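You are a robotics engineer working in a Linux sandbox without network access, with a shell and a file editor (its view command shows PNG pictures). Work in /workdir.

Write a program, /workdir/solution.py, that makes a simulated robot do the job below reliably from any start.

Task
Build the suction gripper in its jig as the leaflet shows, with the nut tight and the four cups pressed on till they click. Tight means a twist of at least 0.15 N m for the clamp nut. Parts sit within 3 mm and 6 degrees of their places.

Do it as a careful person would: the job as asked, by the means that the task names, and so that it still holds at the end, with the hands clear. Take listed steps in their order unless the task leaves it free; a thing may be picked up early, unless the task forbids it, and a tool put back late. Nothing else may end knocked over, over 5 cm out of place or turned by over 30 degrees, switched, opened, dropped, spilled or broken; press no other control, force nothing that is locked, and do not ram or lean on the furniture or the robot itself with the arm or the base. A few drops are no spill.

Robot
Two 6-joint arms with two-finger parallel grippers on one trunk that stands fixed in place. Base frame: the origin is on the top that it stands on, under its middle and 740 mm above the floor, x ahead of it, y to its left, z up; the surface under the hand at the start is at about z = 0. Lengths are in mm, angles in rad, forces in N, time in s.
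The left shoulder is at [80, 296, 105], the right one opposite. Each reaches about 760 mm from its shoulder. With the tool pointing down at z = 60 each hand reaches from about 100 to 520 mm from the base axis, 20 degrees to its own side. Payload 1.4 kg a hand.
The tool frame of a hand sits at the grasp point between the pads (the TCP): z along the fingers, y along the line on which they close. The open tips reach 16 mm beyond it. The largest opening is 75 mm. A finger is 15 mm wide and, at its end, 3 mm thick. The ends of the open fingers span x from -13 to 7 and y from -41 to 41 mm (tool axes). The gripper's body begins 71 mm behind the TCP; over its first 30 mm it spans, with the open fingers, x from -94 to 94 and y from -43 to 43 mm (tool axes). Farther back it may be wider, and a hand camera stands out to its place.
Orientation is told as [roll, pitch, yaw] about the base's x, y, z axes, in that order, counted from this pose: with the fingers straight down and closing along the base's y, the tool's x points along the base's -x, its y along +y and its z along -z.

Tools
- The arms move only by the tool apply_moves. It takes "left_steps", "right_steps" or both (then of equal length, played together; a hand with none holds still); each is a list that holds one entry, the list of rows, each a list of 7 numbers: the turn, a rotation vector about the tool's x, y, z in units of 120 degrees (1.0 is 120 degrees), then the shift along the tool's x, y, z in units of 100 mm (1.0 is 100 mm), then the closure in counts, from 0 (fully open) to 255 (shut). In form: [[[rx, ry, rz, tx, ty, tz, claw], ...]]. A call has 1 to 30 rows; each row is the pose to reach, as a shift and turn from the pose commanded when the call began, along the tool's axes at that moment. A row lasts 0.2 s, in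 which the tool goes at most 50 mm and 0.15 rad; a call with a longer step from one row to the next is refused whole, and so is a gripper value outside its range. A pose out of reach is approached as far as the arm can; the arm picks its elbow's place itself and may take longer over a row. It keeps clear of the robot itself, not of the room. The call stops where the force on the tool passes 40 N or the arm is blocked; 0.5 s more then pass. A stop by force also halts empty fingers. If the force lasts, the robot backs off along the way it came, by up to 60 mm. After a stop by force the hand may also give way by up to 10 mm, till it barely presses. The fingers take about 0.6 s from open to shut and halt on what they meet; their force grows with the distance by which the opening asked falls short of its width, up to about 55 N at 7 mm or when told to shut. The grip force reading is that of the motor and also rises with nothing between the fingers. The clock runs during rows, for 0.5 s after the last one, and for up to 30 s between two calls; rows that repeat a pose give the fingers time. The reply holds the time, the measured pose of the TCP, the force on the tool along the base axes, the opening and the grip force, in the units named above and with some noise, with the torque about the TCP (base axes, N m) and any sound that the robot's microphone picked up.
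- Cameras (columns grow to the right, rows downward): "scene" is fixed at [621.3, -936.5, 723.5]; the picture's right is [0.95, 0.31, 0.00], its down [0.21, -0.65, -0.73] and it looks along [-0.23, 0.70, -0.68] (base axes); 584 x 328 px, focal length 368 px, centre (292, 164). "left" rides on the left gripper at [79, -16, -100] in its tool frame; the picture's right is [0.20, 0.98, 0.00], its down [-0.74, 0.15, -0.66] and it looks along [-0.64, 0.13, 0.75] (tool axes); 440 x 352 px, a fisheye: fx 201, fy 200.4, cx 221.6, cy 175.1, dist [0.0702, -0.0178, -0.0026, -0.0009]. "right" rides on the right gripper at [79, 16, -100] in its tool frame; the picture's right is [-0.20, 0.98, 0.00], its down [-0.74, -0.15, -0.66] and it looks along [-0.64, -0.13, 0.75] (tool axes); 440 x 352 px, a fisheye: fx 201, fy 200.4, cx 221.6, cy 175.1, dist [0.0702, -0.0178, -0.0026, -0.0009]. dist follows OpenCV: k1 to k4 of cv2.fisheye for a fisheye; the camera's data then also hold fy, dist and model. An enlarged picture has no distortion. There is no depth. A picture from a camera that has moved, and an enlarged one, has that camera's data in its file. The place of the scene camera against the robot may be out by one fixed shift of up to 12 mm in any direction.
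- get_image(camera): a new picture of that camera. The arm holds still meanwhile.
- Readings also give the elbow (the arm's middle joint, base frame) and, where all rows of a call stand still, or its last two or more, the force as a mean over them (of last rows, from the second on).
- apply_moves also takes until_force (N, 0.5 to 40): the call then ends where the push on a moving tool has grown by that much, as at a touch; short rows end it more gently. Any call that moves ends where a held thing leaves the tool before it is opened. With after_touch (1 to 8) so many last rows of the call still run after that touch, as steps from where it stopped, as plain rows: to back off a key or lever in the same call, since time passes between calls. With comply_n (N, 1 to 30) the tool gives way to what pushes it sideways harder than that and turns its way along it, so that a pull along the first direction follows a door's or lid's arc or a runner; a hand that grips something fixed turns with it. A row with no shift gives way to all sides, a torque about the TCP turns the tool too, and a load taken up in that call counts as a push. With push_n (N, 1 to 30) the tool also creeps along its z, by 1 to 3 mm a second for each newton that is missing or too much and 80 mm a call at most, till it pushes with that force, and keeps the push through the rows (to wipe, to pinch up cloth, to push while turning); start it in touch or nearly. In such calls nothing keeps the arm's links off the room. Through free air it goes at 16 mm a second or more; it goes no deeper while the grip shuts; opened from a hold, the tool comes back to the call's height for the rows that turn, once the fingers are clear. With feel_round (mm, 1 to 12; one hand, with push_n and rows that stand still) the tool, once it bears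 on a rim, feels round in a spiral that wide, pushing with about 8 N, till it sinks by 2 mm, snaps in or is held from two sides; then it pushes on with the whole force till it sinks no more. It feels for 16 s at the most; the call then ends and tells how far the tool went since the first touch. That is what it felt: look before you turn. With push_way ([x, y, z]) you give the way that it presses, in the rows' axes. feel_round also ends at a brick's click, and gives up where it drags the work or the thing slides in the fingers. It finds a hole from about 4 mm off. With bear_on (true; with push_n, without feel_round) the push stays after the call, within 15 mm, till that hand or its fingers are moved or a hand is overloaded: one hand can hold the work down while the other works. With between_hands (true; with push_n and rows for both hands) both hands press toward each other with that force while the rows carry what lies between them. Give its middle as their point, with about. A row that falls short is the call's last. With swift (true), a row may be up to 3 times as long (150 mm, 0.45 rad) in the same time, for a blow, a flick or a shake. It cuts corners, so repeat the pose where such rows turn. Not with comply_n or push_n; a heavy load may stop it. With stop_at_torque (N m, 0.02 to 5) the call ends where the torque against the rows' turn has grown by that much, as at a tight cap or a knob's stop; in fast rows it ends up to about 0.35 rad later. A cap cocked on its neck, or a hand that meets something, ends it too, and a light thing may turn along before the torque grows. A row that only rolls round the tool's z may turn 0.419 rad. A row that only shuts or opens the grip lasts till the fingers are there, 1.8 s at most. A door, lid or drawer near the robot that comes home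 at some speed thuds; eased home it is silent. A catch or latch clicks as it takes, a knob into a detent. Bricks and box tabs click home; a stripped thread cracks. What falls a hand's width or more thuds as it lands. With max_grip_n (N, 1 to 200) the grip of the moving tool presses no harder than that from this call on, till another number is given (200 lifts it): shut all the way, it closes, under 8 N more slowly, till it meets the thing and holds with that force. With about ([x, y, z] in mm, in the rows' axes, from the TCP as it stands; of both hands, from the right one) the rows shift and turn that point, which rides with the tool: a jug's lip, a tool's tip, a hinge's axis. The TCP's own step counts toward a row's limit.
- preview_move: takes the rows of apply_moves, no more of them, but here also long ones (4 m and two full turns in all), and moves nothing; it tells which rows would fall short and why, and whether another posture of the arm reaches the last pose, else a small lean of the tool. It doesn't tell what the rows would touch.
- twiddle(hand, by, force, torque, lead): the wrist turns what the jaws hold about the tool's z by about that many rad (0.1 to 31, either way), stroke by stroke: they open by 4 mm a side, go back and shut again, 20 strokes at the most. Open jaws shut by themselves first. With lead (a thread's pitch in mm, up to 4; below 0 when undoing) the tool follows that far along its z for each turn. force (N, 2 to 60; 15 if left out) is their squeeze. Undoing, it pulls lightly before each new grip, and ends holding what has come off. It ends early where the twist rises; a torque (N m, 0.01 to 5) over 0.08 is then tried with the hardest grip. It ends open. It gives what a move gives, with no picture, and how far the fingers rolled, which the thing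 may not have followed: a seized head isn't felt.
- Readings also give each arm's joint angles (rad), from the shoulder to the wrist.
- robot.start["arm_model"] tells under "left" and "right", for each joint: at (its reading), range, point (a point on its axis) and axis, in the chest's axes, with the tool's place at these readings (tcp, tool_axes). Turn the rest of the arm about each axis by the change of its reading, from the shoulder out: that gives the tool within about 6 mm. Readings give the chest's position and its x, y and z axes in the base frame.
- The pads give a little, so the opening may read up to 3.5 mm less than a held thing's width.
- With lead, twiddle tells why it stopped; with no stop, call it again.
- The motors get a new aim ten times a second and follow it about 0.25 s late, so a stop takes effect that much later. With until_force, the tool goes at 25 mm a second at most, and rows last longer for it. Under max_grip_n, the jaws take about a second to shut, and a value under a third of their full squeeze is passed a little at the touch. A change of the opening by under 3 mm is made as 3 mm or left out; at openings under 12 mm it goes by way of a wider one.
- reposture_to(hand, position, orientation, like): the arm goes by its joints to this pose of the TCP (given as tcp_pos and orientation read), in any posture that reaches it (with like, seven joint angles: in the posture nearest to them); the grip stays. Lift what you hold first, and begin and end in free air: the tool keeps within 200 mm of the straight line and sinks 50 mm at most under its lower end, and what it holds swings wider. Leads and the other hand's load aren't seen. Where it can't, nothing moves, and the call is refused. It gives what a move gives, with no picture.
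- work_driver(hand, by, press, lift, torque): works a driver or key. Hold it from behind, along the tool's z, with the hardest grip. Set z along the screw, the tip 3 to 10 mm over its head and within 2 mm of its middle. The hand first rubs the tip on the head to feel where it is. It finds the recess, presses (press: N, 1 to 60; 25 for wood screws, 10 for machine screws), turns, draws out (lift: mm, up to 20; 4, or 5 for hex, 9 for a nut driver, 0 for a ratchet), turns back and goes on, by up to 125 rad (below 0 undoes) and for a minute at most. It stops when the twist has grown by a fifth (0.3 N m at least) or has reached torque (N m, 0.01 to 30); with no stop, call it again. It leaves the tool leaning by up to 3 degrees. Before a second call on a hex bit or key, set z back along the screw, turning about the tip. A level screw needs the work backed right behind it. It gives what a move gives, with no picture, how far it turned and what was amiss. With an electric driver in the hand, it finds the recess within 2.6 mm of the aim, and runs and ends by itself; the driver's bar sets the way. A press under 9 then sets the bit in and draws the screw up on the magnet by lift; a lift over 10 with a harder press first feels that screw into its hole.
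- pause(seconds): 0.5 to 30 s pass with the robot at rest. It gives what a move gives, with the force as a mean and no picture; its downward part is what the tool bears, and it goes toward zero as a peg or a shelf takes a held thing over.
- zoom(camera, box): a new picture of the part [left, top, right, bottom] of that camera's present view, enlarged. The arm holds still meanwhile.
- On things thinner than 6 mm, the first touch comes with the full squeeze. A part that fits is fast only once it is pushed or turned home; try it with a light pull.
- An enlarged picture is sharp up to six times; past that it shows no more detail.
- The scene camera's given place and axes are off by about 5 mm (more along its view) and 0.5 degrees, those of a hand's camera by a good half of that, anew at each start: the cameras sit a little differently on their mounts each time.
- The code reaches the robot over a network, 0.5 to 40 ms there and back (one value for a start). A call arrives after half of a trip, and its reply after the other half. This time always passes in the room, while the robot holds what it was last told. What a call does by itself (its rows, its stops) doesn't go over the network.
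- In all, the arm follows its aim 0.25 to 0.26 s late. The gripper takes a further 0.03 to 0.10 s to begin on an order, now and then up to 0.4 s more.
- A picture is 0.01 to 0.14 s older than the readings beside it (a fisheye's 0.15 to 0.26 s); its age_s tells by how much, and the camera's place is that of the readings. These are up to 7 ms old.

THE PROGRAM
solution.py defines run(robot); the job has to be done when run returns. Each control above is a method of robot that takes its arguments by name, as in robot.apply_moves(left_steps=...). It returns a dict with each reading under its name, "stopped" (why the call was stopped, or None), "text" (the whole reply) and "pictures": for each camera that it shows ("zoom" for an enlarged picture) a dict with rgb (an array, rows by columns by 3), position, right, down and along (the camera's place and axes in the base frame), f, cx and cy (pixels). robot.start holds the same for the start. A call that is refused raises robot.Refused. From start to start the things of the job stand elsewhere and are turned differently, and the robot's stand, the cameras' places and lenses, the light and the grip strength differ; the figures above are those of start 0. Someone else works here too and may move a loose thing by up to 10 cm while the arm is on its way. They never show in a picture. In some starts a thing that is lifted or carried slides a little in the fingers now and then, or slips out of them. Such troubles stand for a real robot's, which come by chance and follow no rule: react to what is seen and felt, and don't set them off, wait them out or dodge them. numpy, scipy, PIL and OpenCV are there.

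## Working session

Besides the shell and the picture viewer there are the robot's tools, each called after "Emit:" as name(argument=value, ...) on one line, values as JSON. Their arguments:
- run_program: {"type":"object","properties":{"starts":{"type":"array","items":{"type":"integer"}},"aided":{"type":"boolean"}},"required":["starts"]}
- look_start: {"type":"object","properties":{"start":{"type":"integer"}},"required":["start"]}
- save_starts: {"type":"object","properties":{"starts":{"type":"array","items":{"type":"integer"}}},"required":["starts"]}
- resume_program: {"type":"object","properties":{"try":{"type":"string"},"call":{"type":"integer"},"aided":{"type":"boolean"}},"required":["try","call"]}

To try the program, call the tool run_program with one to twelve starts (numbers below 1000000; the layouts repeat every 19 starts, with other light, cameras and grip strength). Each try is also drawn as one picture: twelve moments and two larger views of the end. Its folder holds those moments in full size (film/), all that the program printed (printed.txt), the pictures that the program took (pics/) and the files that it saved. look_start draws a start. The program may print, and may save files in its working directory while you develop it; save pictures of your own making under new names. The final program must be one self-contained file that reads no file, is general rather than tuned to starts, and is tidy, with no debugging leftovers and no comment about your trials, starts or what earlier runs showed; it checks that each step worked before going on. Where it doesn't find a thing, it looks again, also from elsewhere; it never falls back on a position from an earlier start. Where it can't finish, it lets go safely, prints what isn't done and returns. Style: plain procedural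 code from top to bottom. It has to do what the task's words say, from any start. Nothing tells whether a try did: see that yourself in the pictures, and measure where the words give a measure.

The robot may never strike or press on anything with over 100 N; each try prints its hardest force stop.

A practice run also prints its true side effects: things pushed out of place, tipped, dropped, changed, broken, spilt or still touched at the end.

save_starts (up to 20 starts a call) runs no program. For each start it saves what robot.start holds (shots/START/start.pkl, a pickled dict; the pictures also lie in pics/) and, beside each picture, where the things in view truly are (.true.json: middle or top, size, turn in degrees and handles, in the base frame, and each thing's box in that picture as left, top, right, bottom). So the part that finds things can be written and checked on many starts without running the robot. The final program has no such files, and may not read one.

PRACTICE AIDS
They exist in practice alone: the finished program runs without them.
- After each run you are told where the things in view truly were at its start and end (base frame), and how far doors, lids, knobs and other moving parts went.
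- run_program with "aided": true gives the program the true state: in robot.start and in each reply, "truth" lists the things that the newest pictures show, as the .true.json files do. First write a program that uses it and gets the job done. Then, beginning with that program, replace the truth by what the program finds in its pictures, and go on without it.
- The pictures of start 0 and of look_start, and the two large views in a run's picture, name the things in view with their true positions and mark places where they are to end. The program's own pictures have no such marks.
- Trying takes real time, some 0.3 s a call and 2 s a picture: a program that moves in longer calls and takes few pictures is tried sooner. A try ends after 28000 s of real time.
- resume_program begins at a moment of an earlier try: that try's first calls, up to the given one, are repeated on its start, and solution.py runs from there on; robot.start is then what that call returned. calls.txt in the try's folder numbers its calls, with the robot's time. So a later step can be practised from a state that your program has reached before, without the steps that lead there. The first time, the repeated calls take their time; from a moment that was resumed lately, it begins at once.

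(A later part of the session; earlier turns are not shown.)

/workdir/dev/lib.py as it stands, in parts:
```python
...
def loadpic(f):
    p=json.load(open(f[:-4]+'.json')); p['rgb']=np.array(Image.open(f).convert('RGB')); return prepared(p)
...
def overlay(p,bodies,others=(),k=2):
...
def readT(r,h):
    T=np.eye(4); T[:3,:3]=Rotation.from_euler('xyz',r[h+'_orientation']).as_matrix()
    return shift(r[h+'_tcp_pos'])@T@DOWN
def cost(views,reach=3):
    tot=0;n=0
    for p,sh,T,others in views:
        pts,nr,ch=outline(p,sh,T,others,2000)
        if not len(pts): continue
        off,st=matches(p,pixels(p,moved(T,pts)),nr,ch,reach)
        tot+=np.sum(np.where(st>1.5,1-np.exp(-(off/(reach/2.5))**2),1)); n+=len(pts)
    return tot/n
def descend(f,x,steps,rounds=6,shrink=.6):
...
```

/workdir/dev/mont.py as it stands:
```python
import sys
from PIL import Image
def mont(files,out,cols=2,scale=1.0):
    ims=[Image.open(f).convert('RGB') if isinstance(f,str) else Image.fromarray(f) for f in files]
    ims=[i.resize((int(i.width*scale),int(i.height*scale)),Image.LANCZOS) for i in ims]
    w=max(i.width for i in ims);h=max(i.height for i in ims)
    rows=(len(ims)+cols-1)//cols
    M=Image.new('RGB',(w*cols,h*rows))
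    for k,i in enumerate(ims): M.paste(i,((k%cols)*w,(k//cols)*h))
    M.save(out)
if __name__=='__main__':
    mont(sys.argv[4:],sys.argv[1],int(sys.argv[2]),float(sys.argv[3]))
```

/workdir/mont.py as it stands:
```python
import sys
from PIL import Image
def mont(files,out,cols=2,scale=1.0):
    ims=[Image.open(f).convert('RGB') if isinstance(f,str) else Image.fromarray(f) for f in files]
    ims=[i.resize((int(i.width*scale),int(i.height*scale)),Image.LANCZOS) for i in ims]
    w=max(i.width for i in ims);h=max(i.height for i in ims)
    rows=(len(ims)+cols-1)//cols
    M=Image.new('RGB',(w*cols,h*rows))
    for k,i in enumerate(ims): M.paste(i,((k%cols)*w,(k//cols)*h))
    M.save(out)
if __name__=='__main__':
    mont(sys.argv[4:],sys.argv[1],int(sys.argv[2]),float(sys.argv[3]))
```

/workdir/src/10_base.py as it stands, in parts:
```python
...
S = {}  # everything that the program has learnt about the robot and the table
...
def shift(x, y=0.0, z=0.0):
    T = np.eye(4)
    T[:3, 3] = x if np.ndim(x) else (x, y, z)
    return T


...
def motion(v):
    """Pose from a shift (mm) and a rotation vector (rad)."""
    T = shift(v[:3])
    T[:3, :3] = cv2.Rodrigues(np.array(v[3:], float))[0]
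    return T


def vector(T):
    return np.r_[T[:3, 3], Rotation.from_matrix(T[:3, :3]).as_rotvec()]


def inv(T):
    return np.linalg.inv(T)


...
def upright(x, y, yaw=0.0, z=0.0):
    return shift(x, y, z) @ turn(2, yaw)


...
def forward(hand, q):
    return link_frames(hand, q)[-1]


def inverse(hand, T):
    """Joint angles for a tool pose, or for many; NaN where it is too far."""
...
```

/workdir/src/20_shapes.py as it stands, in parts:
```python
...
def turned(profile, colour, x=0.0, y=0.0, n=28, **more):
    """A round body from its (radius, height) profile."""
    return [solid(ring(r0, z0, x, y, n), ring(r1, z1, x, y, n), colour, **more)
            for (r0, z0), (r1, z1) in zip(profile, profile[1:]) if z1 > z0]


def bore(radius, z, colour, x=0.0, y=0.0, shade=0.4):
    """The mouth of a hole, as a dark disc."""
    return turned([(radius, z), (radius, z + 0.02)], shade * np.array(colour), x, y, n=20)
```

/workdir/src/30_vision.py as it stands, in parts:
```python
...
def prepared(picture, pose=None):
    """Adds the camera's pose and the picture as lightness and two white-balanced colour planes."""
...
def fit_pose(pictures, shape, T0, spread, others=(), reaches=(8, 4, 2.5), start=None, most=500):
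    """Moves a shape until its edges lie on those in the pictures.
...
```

View /tmp/a.png

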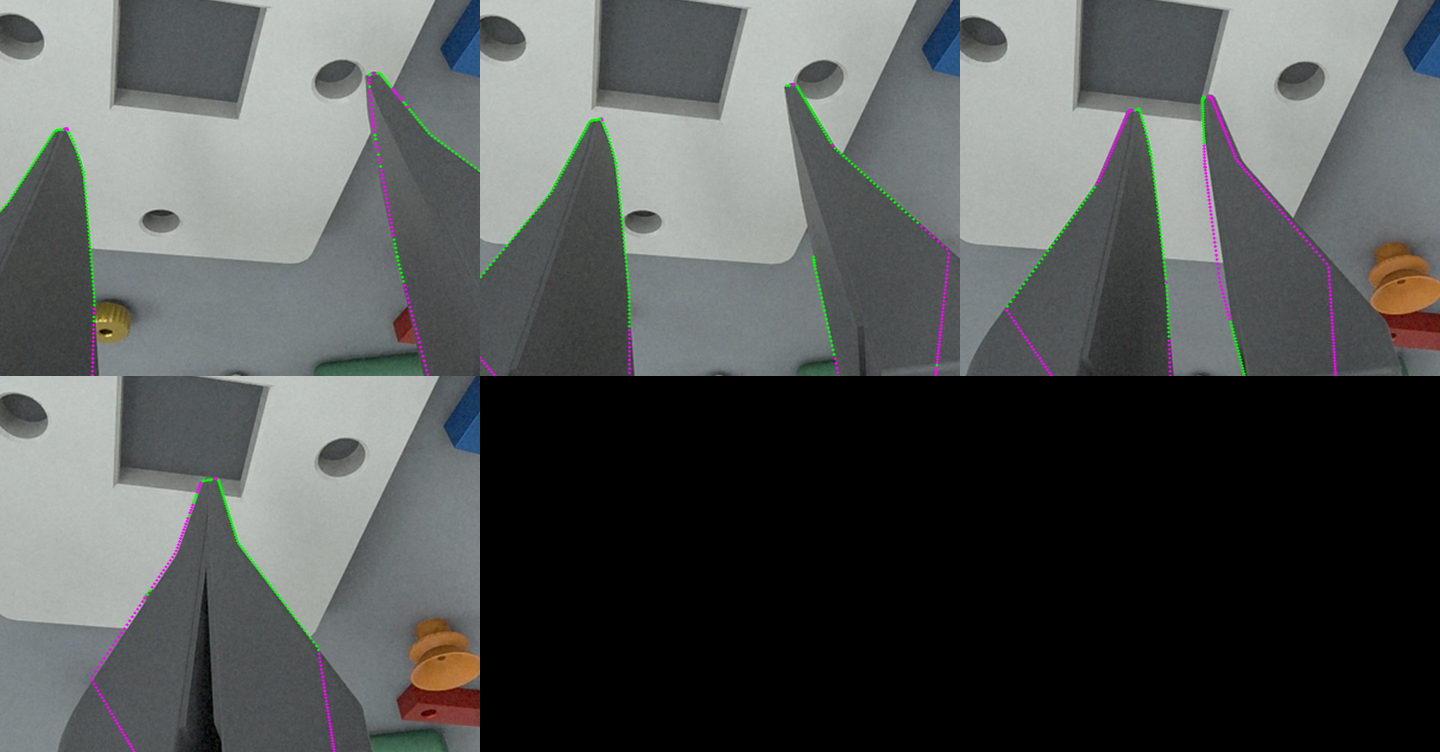

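Emit:
save_starts(starts=[19,20,21,25,29,38,35,34])

```text
shots/19: start.pkl, pics/000_scene.true.json, pics/000_right.true.json, pics/000_left.true.json
shots/20: start.pkl, pics/000_scene.true.json, pics/000_right.true.json, pics/000_left.true.json
shots/21: start.pkl, pics/000_scene.true.json, pics/000_right.true.json, pics/000_left.true.json
shots/25: start.pkl, pics/000_scene.true.json, pics/000_right.true.json, pics/000_left.true.json
shots/29: start.pkl, pics/000_scene.true.json, pics/000_right.true.json, pics/000_left.true.json
shots/38: start.pkl, pics/000_scene.true.json, pics/000_right.true.json, pics/000_left.true.json
shots/35: start.pkl, pics/000_scene.true.json, pics/000_right.true.json, pics/000_left.true.json
shots/34: start.pkl, pics/000_scene.true.json, pics/000_right.true.json, pics/000_left.true.json
```

```bash
cd /workdir
python3 - <<'E'
import json,pickle,numpy as np,os
for s in [0,19,38,1,20,2,21,25,29,16,35,15,34]:
    if not os.path.exists(f'shots/{s}/start.pkl'): continue
    st=pickle.load(open(f'shots/{s}/start.pkl','rb'))
    th=json.load(open(f'shots/{s}/pics/000_scene.true.json'))['things']
    print(s,st['left_tcp_pos'],st['right_tcp_pos'],st['pictures']['scene']['position'],st['pictures']['scene']['f'],[t['centre'][:2] for t in th[:3]])
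E
cat > /tmp/a.py <<'E'
exec(open('dev/lib.py').read())
h='right'
log=pickle.load(open('runs/005_start0/log.pkl','rb'))
K=inv(readT(log[10]['r'],h))@prepared(log[10]['pics'][0])['told']
def load(n):
    p=loadpic(f'runs/007_start0/pics/{n:03d}_zoom.png'); q=inverse(h,p['told']@inv(K))
    p['pose']=shift(S[h]['base'])@motion([-15.72,-1.31,.34,-.00246,-.00787,0])@shift(-S[h]['base'])@forward(h,q+np.array([1.87,3.98,6.35,-57.45,4.74,26.02])/1000)@motion([-7.26,-4.53,6.08,.0003,-.001,.0009])@K
    return p
def report(name,make,x,steps,ids,T0,spread=[3,3,1.5,.01,.01,.05]):
    ps=[load(i) for i in ids]
    for R in (10,6,3):
        sh=make(x); Ts=[fit_pose([p],sh,T0,spread,reaches=(25,12,6,3))[0] for p in ps]
        x,c=descend(lambda y:cost([(p,make(y),T,[]) for p,T in zip(ps,Ts)],R),x,np.array(steps)*R/10,rounds=3)
    print(name,x,round(c,3)); print(np.array([vector(inv(T0)@T) for T in Ts])[:,:3].ravel())
    return [overlay(p,[(make(x),T)],k=1.2) for p,T in zip(ps,Ts)][:2]
if __name__=='__main__' and len(sys.argv)==1:
  ims=[]
  ims+=report('stem',lambda x:turned([(9,0),(9,x[0]),(x[1],x[0]),(x[1],x[2]),(x[3],x[2]),(x[3],x[4]),(x[5],71)],BRASS,step=1.5),[20,5,62,4,69.5,3],[1,.3,1,.3,.5,.3],[8,14,20],upright(537,-258))
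  ims+=report('cup',lambda x:turned([(x[0],0),(x[0],x[1]),(x[2],x[3]),(x[2],x[3]+x[4]),(x[5],x[6]),(20,x[7]),(20,31)],ORANGE,step=1.5),[10,10,17,14,1,11,20,30],[.5,1,.5,1,.3,.5,1,.3],[83,88,77,94],upright(419,-462))
  ims+=report('nut',lambda x:turned([(x[0],0),(x[0],x[1]),(x[2],x[4])],BRASS,step=1.5)+bore(x[3],x[4],BRASS),[14.5,17,13.5,4.5,18],[.3,.5,.3,.3,.5],[60,66],upright(606,-361))
  mont(ims,'/tmp/a.png',3,.9)
E
time python3 /tmp/a.py
```

```text
0 [389.6, 218.5, 119.3] [157.8, -538.1, 124.0] [ 621.3 -936.5  723.5] 368.0 [[162.0, -117.0], [363.0, -3.0], [590.0, -234.0]]
19 [389.2, 218.8, 119.3] [157.9, -538.0, 124.3] [  536.  -1300.5   861.3] 450.6 [[162.0, -117.0], [363.0, -3.0], [590.0, -234.0]]
38 [389.0, 218.7, 119.5] [157.7, -537.9, 124.1] [ 567.9 -816.2  868.6] 353.4 [[162.0, -117.0], [363.0, -3.0], [590.0, -234.0]]
1 [299.6, 241.4, 125.8] [400.1, -292.0, 125.0] [  412.9 -1192.4  1515.7] 450.6 [[433.0, 12.0], [233.0, 181.0], [542.0, -113.0]]
20 [299.7, 241.4, 125.8] [400.1, -292.1, 124.9] [-342.   296.   649.9] 366.4 [[433.0, 12.0], [233.0, 181.0], [542.0, -113.0]]
2 [306.7, 293.0, 127.8] [186.3, -627.6, 116.8] [  513.8 -1064.    743.4] 351.7 [[137.0, 34.0], [360.0, -17.0], [587.0, -213.0]]
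21 [306.7, 293.0, 127.5] [186.4, -628.0, 116.8] [ 182.3 -444.5 1147.6] 430.9 [[137.0, 34.0], [360.0, -17.0], [587.0, -213.0]]
25 [300.9, 240.6, 116.1] [400.9, -292.8, 122.6] [ 451.6 -979.5  718.1] 450.6 [[169.0, 78.0], [361.0, 92.0], [505.0, -227.0]]
29 [388.3, 219.6, 126.5] [165.2, -533.3, 122.2] [ 343.8 -952.3  812.1] 439.2 [[181.0, -145.0], [284.0, 150.0], [658.0, -483.0]]
16 [400.1, 292.3, 115.5] [400.2, -292.3, 122.2] [  545.2 -1066.6   692. ] 333.9 [[160.0, -92.0], [318.0, 100.0], [714.0, -575.0]]
35 [399.8, 292.4, 115.5] [400.1, -292.4, 122.2] [-241.7  202.1  775.4] 421.7 [[160.0, -92.0], [318.0, 100.0], [714.0, -575.0]]
15 [398.5, 291.7, 108.3] [399.7, -293.9, 121.8] [-260.  1098.4 1108.8] 434.4 [[431.0, 250.0], [408.0, 441.0], [399.0, 114.0]]
34 [398.5, 291.7, 108.4] [399.4, -293.8, 122.0] [-178.1 1173.  1073.8] 425.6 [[431.0, 250.0], [408.0, 441.0], [399.0, 114.0]]
stem [21.14  4.59 63.1   4.01 69.5   2.52] 0.28
[-0.85 -0.49 -1.88 -0.23  0.36 -0.61 -1.79 -1.7  -0.68]
cup [10.    9.78 17.05 14.58  0.6  11.33 20.   30.86] 0.112
[-3.22 -1.02  0.56 -3.04 -2.08 -0.96  0.    0.    0.   -2.31 -1.46  0.34]
nut [15.03 17.42 14.72  4.25 17.7 ] 0.447
[ 0.    0.    0.   -3.25 -1.76  1.  ]
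real	1m5.179s
user	1m3.138s
sys	0m2.100s
```

View /tmp/a.png

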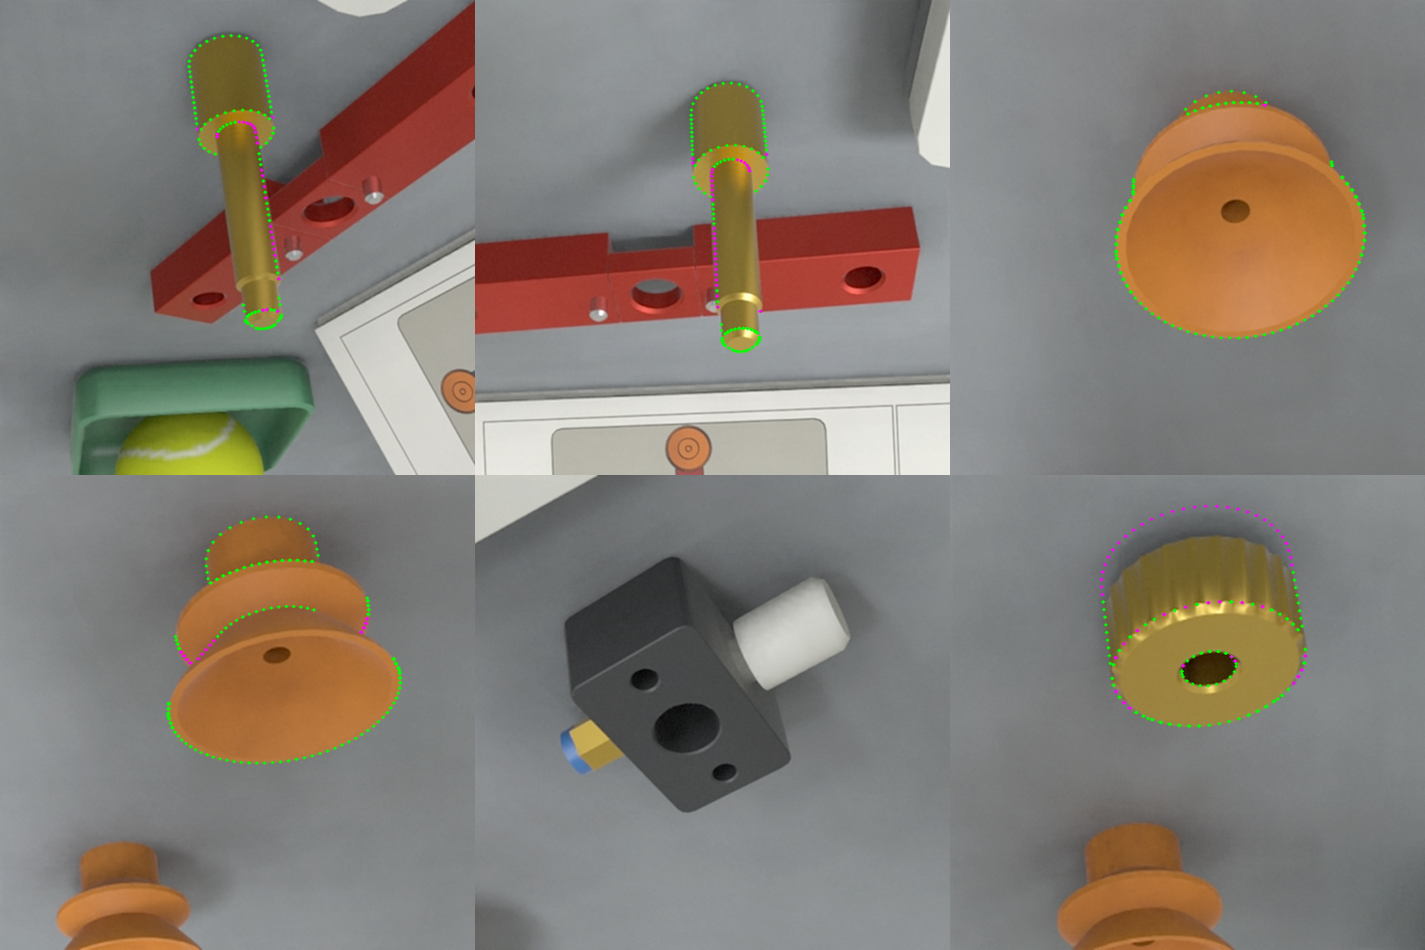

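```bash
cd /workdir; ls; wc -l src/*.py dev/*.py; cat src/10_base.py
```

```text
dev
mont.py
pics
runs
shots
solution.py
src
start0
  129 src/10_base.py
   58 src/20_shapes.py
  157 src/30_vision.py
   36 dev/k1.py
   28 dev/kin0.py
   44 dev/lib.py
   59 dev/m0.py
   12 dev/mont.py
  523 total
import cv2
import numpy as np
from scipy import ndimage
from scipy.spatial.transform import Rotation

HANDS = ("left", "right")
S = {}  # everything that the program has learnt about the robot and the table


# ---------------------------------------------------------------- geometry

def shift(x, y=0.0, z=0.0):
    T = np.eye(4)
    T[:3, 3] = x if np.ndim(x) else (x, y, z)
    return T


def turn(axis, angle):
    """Rotation about axis 0, 1 or 2; angle may be an array."""
    angle = np.asarray(angle, float)
    T = np.zeros(angle.shape + (4, 4))
    i, j = (axis + 1) % 3, (axis + 2) % 3
    T[..., axis, axis] = T[..., 3, 3] = 1
    T[..., i, i] = T[..., j, j] = np.cos(angle)
    T[..., j, i] = np.sin(angle)
    T[..., i, j] = -np.sin(angle)
    return T


def motion(v):
    """Pose from a shift (mm) and a rotation vector (rad)."""
    T = shift(v[:3])
    T[:3, :3] = cv2.Rodrigues(np.array(v[3:], float))[0]
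    return T


def vector(T):
    return np.r_[T[:3, 3], Rotation.from_matrix(T[:3, :3]).as_rotvec()]


def inv(T):
    return np.linalg.inv(T)


def moved(T, points):
    return np.asarray(points, float) @ T[:3, :3].T + T[:3, 3]


def upright(x, y, yaw=0.0, z=0.0):
    return shift(x, y, z) @ turn(2, yaw)


def yaw_of(T):
    return np.arctan2(T[1, 0], T[0, 0])


def lean_of(T):
    return np.arccos(np.clip(T[2, 2], -1, 1))


def wrap(angle, period=2 * np.pi):
    return (angle + period / 2) % period - period / 2


def norm(v):
    return np.linalg.norm(v, axis=-1)


def unit(v):
    return v / (norm(v)[..., None] + 1e-12)


def between(A, B, part):
    """The pose that lies this part of the straight way from A to B."""
    return A @ motion(part * vector(inv(A) @ B))


# -------------------------------------------------------------- kinematics

DOWN = np.diag([-1.0, 1.0, -1.0, 1.0])
AXES = (2, 1, 1, 1, 0, 2)
LINKS = ((20, 0, 0), (0, 0, 264), (-60, 0, 245), (0, 0, 74), (0, 0, 0), (44, 0, 166.2))
Q_LOW = np.array([-2.5, -1.5, 0.45, -1.50, -1.45, -1.99])
Q_HIGH = np.array([2.5, 2.0, 2.95, 1.50, 1.45, 1.99])


def link_frames(hand, q):
    """The frame at the far end of each link; the last one is the tool's."""
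    q = np.asarray(q, float)
    T, frames = shift(S[hand]["base"]), []
    for j in range(6):
        T = T @ turn(AXES[j], q[..., j]) @ shift(*LINKS[j])
        frames.append(T)
    return frames


def forward(hand, q):
    return link_frames(hand, q)[-1]


def inverse(hand, T):
    """Joint angles for a tool pose, or for many; NaN where it is too far."""
    R = T[..., :3, :3]
    wrist = T[..., :3, 3] - R @ np.array(LINKS[5]) - S[hand]["base"]
    swing = np.arctan2(wrist[..., 1], wrist[..., 0])
    M = turn(2, -swing)[..., :3, :3] @ R
    pitch = np.arctan2(M[..., 0, 2], M[..., 2, 2]) % (2 * np.pi)
    r = np.hypot(wrist[..., 0], wrist[..., 1]) - LINKS[0][0] - LINKS[3][2] * np.sin(pitch)
    z = wrist[..., 2] - LINKS[3][2] * np.cos(pitch)
    upper, fore = LINKS[1][2], np.hypot(LINKS[2][0], LINKS[2][2])
    with np.errstate(invalid="ignore"):
        bend = np.arccos((r * r + z * z - upper ** 2 - fore ** 2) / (2 * upper * fore))
    shoulder = np.arctan2(r, z) - np.arctan2(fore * np.sin(bend), upper + fore * np.cos(bend))
    elbow = bend + np.arctan2(-LINKS[2][0], LINKS[2][2])
    return np.stack([swing, shoulder, elbow, pitch - shoulder - elbow,
                     -np.arcsin(np.clip(M[..., 1, 2], -1, 1)),
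                     np.arctan2(M[..., 1, 0], M[..., 1, 1])], -1)


def in_range(q, margin=0.0):
    return np.all((q >= Q_LOW + margin) & (q <= Q_HIGH - margin), axis=-1)


def jacobian(hand, q):
    """Shift (mm) and turn (rad) of the TCP in base axes for each rad of a joint."""
    frames = [shift(S[hand]["base"])] + link_frames(hand, q)
    axes = np.array([frames[j + 1][:3, AXES[j]] for j in range(6)])
    levers = np.array([frames[6][:3, 3] - frames[j][:3, 3] for j in range(6)])
    return np.vstack([np.cross(axes, levers).T, axes.T])
```

```bash
cd /workdir; cat src/20_shapes.py src/30_vision.py; cat dev/lib.py dev/m0.py
```

```text
# ------------------------------------------------------------------ shapes
# A shape is a list of convex solids, each with the colour it has in soft light.

WHITE, TABLE, BLACK, STEEL = (165, 165, 158), (78, 80, 82), (30, 30, 31), (135, 136, 137)
BRASS, ORANGE, BLUE, RED = (115, 85, 20), (150, 72, 22), (15, 55, 115), (112, 16, 12)
FINGER = (45, 45, 45)


def solid(low, high, colour, frame=np.eye(4), step=2.5, marks=True):
    """The solid between two anticlockwise rings of corners, with points along its edges."""
    low, high = moved(frame, low), moved(frame, high)
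    n = len(low)
    nxt = np.roll(np.arange(n), -1)
    sides = unit(np.cross(high[nxt] - low, high - low[nxt]))
    caps = [unit(np.cross(ring - ring.mean(0), ring[nxt] - ring.mean(0)).sum(0)) for ring in (low, high)]
    normals = np.vstack([sides, -caps[0], caps[1]])
    corners = np.vstack([low, high])
    edges = []
    for i in range(n if marks else 0):
        for a, b, face in ((low[i], low[nxt[i]], n), (high[i], high[nxt[i]], n + 1), (low[i], high[i], (i - 1) % n)):
            count = max(1, round(norm(b - a) / step))
            edges += [np.r_[a + (b - a) * (k + 0.5) / count, unit(b - a), normals[i], normals[face]]
                      for k in range(count)]
    middle = (corners.min(0) + corners.max(0)) / 2
    return dict(normals=normals, offsets=(corners @ normals.T).max(0), corners=corners, middle=middle,
                radius=norm(corners - middle).max(), colour=np.array(colour, float),
                edges=np.array(edges).reshape(-1, 12))


def ring(radius, z, x=0.0, y=0.0, n=28):
    a = (np.arange(n) + 0.5) * 2 * np.pi / n
    return np.c_[x + radius * np.cos(a), y + radius * np.sin(a), np.full(n, float(z))]


def oblong(x0, x1, y0, y1, z, rounding=0.0):
    points = []
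    for k, (x, y) in enumerate(((x1, y1), (x0, y1), (x0, y0), (x1, y0))):
        centre = np.array([x, y]) - rounding * np.sign([x - (x0 + x1) / 2, y - (y0 + y1) / 2])
        for a in (k + np.linspace(0, 1, 4 if rounding else 1)) * np.pi / 2:
            points.append([*(centre + rounding * np.array([np.cos(a), np.sin(a)])), z])
    return np.array(points)


def block(x0, x1, y0, y1, z0, z1, colour, rounding=0.0, **more):
    return [solid(oblong(x0, x1, y0, y1, z0, rounding), oblong(x0, x1, y0, y1, z1, rounding), colour, **more)]


def turned(profile, colour, x=0.0, y=0.0, n=28, **more):
    """A round body from its (radius, height) profile."""
    return [solid(ring(r0, z0, x, y, n), ring(r1, z1, x, y, n), colour, **more)
            for (r0, z0), (r1, z1) in zip(profile, profile[1:]) if z1 > z0]


def bore(radius, z, colour, x=0.0, y=0.0, shade=0.4):
    """The mouth of a hole, as a dark disc."""
    return turned([(radius, z), (radius, z + 0.02)], shade * np.array(colour), x, y, n=20)


# ------------------------------------------------------------------ vision

def prepared(picture, pose=None):
    """Adds the camera's pose and the picture as lightness and two white-balanced colour planes."""
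    told = shift(picture["position"])
    told[:3, :3] = Rotation.from_matrix(np.c_[picture["right"], picture["down"], picture["along"]]).as_matrix()
    rgb = picture["rgb"].astype(np.float32)
    sample = rgb[::4, ::4].reshape(-1, 3)
    sample = sample[(np.ptp(sample, axis=1) < 0.3 * sample.max(1)) & (sample.min(1) > 25) & (sample.max(1) < 250)]
    if len(sample) > 200:
        rgb /= np.median(sample / sample.mean(1, keepdims=True), axis=0).astype(np.float32)
    return dict(picture, told=told, pose=told if pose is None else pose, planes=planes_of(rgb), size=rgb.shape[1::-1])


def planes_of(rgb):
    return rgb @ np.array([[0.3, 1, 0.5], [0.55, -1, 0.5], [0.15, 0, -1]], np.float32)


def project(picture, points):
    """Pixels of points given in the camera's own axes."""
    x, y, z = np.moveaxis(np.asarray(points, float), -1, 0)
    if picture.get("model") == "fisheye":
        r = np.hypot(x, y) + 1e-9
        t = np.minimum(np.arctan2(r, z), 1.4)
        scale = t * np.polyval([*picture["dist"][::-1], 1], t * t) / r
    else:
        scale = 1 / np.maximum(z, 1e-3)
    return np.stack([picture["f"] * scale * x + picture["cx"] - 0.5,
                     picture.get("fy", picture["f"]) * scale * y + picture["cy"] - 0.5], -1)


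def pixels(picture, points):
    return project(picture, moved(inv(picture["pose"]), points))


def inside(picture, uv, border=2.0):
    within = np.all((uv >= border) & (uv <= np.array(picture["size"]) - 1 - border), axis=-1)
    if picture.get("model") == "fisheye":
        within &= norm(uv - [picture["cx"], picture["cy"]]) < 1.08 * picture["f"] - border
    return within


def sampled(image, uv):
    flat = np.ascontiguousarray(uv, np.float32).reshape(-1, uv.shape[-2], 2)
    values = cv2.remap(image, flat, None, cv2.INTER_LINEAR, borderMode=cv2.BORDER_REPLICATE)
    return values.reshape(uv.shape[:-1] + image.shape[2:])


def cast(eye, rays, bodies):
    """Distance to, and shaded colour of, what each ray meets among (shape, pose) bodies."""
    depth, colour = np.full(len(rays), 1e9), np.tile(np.array(TABLE, float), (len(rays), 1))
    for shape, T in bodies:
        origin, local = moved(inv(T), eye), rays @ T[:3, :3]
        for part in shape:
            towards = part["middle"] - origin
            near = np.flatnonzero((local @ towards) ** 2 > towards @ towards - part["radius"] ** 2)
            if not len(near):
                continue
            slope = local[near] @ part["normals"].T
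            t = (part["offsets"] - part["normals"] @ origin) / np.where(np.abs(slope) < 1e-9, 1e-9, slope)
            entries = np.where(slope < -1e-9, t, -1e9)
            enter, leave = entries.max(1), np.where(slope >= -1e-9, t, 1e9).min(1)
            hit = (enter < leave) & (enter > 0) & (enter < depth[near])
            up = part["normals"][entries.argmax(1)[hit]] @ T[2, :3]
            depth[near[hit]] = enter[hit]
            colour[near[hit]] = part["colour"] * (0.62 + 0.38 * np.maximum(up, -0.5))[:, None]
    return depth, colour


def outline(picture, shape, T, others, most=500):
    """Visible edge points of a shape: own coordinates, normals in the picture, and the change of colour across."""
    eye = picture["pose"][:3, 3]
    edges = np.vstack([part["edges"] for part in shape])
    sight = moved(inv(T), eye) - edges[:, :3]
    front = np.c_[np.sum(sight * edges[:, 6:9], 1), np.sum(sight * edges[:, 9:], 1)] > 0
    crease = front.all(1) & (np.sum(edges[:, 6:9] * edges[:, 9:], 1) < 0.6)
    edges = edges[(front[:, 0] != front[:, 1]) | crease]
    edges = edges[inside(picture, pixels(picture, moved(T, edges[:, :3])), 4)]
    edges = edges[np.linspace(0, len(edges) - 1, min(len(edges), 2 * most)).astype(int)]
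    points, along = moved(T, edges[:, :3]), edges[:, 3:6] @ T[:3, :3].T
    reach = norm(points - eye)
    across = unit(np.cross(along, points - eye))
    uv = pixels(picture, points)
    tangent = unit(pixels(picture, points + 0.1 * along) - uv)
    normal = np.c_[-tangent[:, 1], tangent[:, 0]]
    px_per_mm = np.sum((pixels(picture, points + 0.1 * across) - uv) * normal, 1) / 0.1
    aside = across / np.where(np.abs(px_per_mm) < 1e-3, 1e-3, px_per_mm)[:, None]
    rays = unit(points - eye + np.array([-2.5, -0.3, 0.3, 2.5])[:, None, None] * aside)
    depth, colour = cast(eye, rays.reshape(-1, 3), [(shape, T), *others])
    depth, colour = depth.reshape(4, -1), planes_of(colour.reshape(4, -1, 3))
    change = colour[2] - colour[1]
    clean = np.maximum(norm(colour[0] - colour[1]), norm(colour[3] - colour[2])) < 0.45 * norm(change)
    keep = clean & (norm(change) > 12) & (depth[1:3].min(0) > reach - 0.6 - 3 * norm(aside))
    return edges[keep, :3], normal[keep], change[keep]


def responses(picture, uv, normal, change, reach):
    """How strongly the picture shows the expected change at each half pixel along the normals."""
    steps = np.arange(-reach - 2, reach + 2.1, 0.5)
    line = uv[:, None] + steps[:, None] * normal[:, None]
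    tangent = np.c_[-normal[:, 1], normal[:, 0]][:, None]
    profile = sum(sampled(picture["planes"], line + k * tangent) for k in (-1.2, 0, 1.2)) / 3
    slope = ndimage.gaussian_filter1d(profile, 1.8, axis=1, order=1) * 2
    coloured = norm(change[:, 1:]) > 25
    wanted = unit(change * np.where(coloured[:, None], [0.05, 1, 1], [1, 0, 0]))
    response = np.einsum("nsc,nc->ns", slope, wanted)
    response[~coloured] -= 0.5 * norm(slope[~coloured][..., 1:])
    response[~inside(picture, line, 1)] = 0
    return steps[4:-4], response[:, 4:-4]


def matches(picture, uv, normal, change, reach):
    """Offset along each normal to the likeliest edge, and its strength."""
    steps, response = responses(picture, uv, normal, change, reach)
    peak = (response[:, 1:-1] > response[:, :-2]) & (response[:, 1:-1] >= response[:, 2:])
    merit = np.where(peak, np.minimum(response[:, 1:-1], 25) * np.exp(-(steps[1:-1] / reach) ** 2), 0)
    best, rows = merit.argmax(1) + 1, np.arange(len(uv))
    a, b, c = response[rows, best - 1], response[rows, best], response[rows, best + 1]
    return steps[best] + 0.25 * np.clip((a - c) / np.minimum(a - 2 * b + c, -1e-6), -1, 1), np.where(merit.max(1) > 0, b, 0)


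def fit_pose(pictures, shape, T0, spread, others=(), reaches=(8, 4, 2.5), start=None, most=500):
    """Moves a shape until its edges lie on those in the pictures.

    spread says how far it may be from T0, in mm and rad along its own axes.
    Returns the pose, the share of its edges that were found, and their number.
    """
    x = np.zeros(6) if start is None else vector(inv(T0) @ start)
    prior, nudges = np.diag(1 / np.square(spread)), np.diag([0.01] * 3 + [1e-4] * 3)
    share = count = 0
    for reach in reaches:
        T, found = T0 @ motion(x), []
        for picture in pictures:
            points, normal, change = outline(picture, shape, T, others, most)
            if len(points):
                uv = pixels(picture, moved(T, points))
                offset, strength = matches(picture, uv, normal, change, reach)
                found.append((picture, points, normal, np.sum(uv * normal, 1) + offset, strength))
        if not found:
            return T, 0.0, 0
        strength = np.concatenate([f[4] for f in found])
        trust = np.clip((strength - 1) / 3, 0, 1)

        def misses(v):
            P = T0 @ motion(v)
            return np.concatenate([np.sum(pixels(f[0], moved(P, f[1])) * f[2], 1) - f[3] for f in found])

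        for scale in np.geomspace(0.6 * reach, max(0.15 * reach, 0.5), 4):
            miss = misses(x)
            J = np.array([(misses(x + nudge) - miss) / nudge.sum() for nudge in nudges])
            weight = trust / (1 + (miss / scale) ** 2) ** 2 / (2 * scale) ** 2
            x = x - np.linalg.solve((J * weight) @ J.T + prior, (J * weight) @ miss + prior @ x)
        good = (np.abs(misses(x)) < 1.2) & (strength > 1.8)
        share, count = good.mean(), int(good.sum())
    return T0 @ motion(x), share, count
import glob,pickle,json,sys,os,time
for _f in sorted(glob.glob('/workdir/src/*.py')): exec(compile(open(_f).read(),_f,'exec'))
from PIL import Image
sys.path.insert(0,'/workdir/dev')
from mont import mont
np.set_printoptions(precision=2,suppress=True,linewidth=200)
for _h,_y in (('left',300),('right',-300)): S.setdefault(_h,{})['base']=np.array([60,_y,105.])
def loadpic(f):
    p=json.load(open(f[:-4]+'.json')); p['rgb']=np.array(Image.open(f).convert('RGB')); return prepared(p)
def gam(im): return (255*(im/255.)**0.65).astype(np.uint8)
def overlay(p,bodies,others=(),k=2):
    im=cv2.resize(gam(p['rgb']),None,fx=k,fy=k,interpolation=cv2.INTER_CUBIC)
    for i,(sh,T) in enumerate(bodies):
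        pts,n,ch=outline(p,sh,T,list(others)+[b for j,b in enumerate(bodies) if j!=i],2000)
        if not len(pts): continue
        uv=pixels(p,moved(T,pts)); off,st=matches(p,uv,n,ch,2.5)
        for u,o,s in zip(uv,off,st):
            cv2.circle(im,tuple((((u+.5)*k-.5)*16).round().astype(int)),20,(0,255,0) if abs(o)<1.2 and s>1.8 else (255,0,255),-1,cv2.LINE_AA,4)
    return im
def readT(r,h):
    T=np.eye(4); T[:3,:3]=Rotation.from_euler('xyz',r[h+'_orientation']).as_matrix()
    return shift(r[h+'_tcp_pos'])@T@DOWN
def cost(views,reach=3):
    tot=0;n=0
    for p,sh,T,others in views:
        pts,nr,ch=outline(p,sh,T,others,2000)
        if not len(pts): continue
        off,st=matches(p,pixels(p,moved(T,pts)),nr,ch,reach)
        tot+=np.sum(np.where(st>1.5,1-np.exp(-(off/(reach/2.5))**2),1)); n+=len(pts)
    return tot/n
def descend(f,x,steps,rounds=6,shrink=.6):
    x=np.array(x,float); steps=np.array(steps,float)*np.ones(len(x)); best=f(x)
    for r in range(rounds):
        for i in range(len(x)):
            if not steps[i]: continue
            for s in (1,-1):
                moved_=False
                while True:
                    y=x.copy(); y[i]+=s*steps[i]; c=f(y)
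                    if c<best: best,x,moved_=c,y,True
                    else: break
                if moved_: break
        steps*=shrink
    return x,best

# ---- provisional motion and camera
def note(reply):
    for hand in HANDS:
        T = np.eye(4)
        T[:3, :3] = Rotation.from_euler("xyz", reply[hand + "_orientation"]).as_matrix()
        T = shift(reply[hand + "_tcp_pos"]) @ T @ DOWN
        S[hand].update(read=T, q=inverse(hand, T), gap=reply[hand + "_finger_gap"])
    S['reply']=reply
    return reply
def begin(robot):
    S['robot']=robot
    for h in HANDS:
        m=robot.start['arm_model'][h]
        S[h]=dict(base=np.array([m['point'][0][0],m['point'][0][1],105.]),claw=0)
    note(robot.start)
    for h in HANDS: sync(h)
def sync(h):
    T=S[h]['read']
    note(S['robot'].reposture_to(hand=h,position=T[:3,3].tolist(),orientation=Rotation.from_matrix((T@DOWN)[:3,:3]).as_euler('xyz').tolist()))
    S[h]['aim']=T
def send(h,poses,claw=None,**k):
    if claw is not None: S[h]['claw']=claw
    for i in range(0,len(poses),30):
        A=inv(S[h]['aim']); rows=[]
        for T in poses[i:i+30]:
            v=vector(A@T); rows.append([*(v[3:]/np.radians(120)),*(v[:3]/100),S[h]['claw']])
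        r=note(S['robot'].apply_moves(**{h+'_steps':[rows]},**k))
        S[h]['aim']=T
        ex=[l for l in r['text'].split('\n') if not l.startswith(('left_','right_','chest','t:')) and 'allow a turn' not in l]
        if ex: print(ex)
    return r
def goq(h,q,hold=2,claw=None):
    q0=inverse(h,S[h]['aim']); n=1
    while True:
        P=forward(h,np.linspace(q0,q,n+1))
        v=np.array([vector(inv(P[i])@P[i+1]) for i in range(n)])
        if norm(v[:,:3]).max()<40 and norm(v[:,3:]).max()<0.13: break
        n+=1
    return send(h,list(P[1:])+[P[-1]]*hold,claw)
def go(h,T,**k):
    q=inverse(h,T); assert in_range(q),q
    return goq(h,q,**k)
def tool(p,yaw=0,tilt=0): return upright(p[0],p[1],yaw,p[2])@turn(1,-tilt)@DOWN
def cam_pose(p):
    T=shift(p['position']); T[:3,:3]=np.c_[p['right'],p['down'],p['along']]; return T
def project(p,X):
    X=np.asarray(X,float)
    if p.get('model')=='fisheye':
        r=np.hypot(X[...,0],X[...,1])+1e-9; t=np.arctan2(r,X[...,2]); k=p['dist']
        s=t*(1+t**2*(k[0]+t**2*(k[1]+t**2*(k[2]+t**2*k[3]))))/r
        return np.stack([p['f']*s*X[...,0]+p['cx'],p['fy']*s*X[...,1]+p['cy']],-1)
    return np.stack([p['f']*X[...,0]/X[...,2]+p['cx'],p['f']*X[...,1]/X[...,2]+p['cy']],-1)
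def zoom_at(cam,full,X,rad):
    c=moved(inv(cam_pose(full)),X); u=project(full,c); r=rad*full['f']/norm(c)
    H,W=full['rgb'].shape[:2]
    box=[max(0,u[0]-r),max(0,u[1]-r),min(W,u[0]+r),min(H,u[1]+r)]
    return S['robot'].zoom(camera=cam,box=[int(round(b)) for b in box])['pictures']['zoom']
import pickle
```

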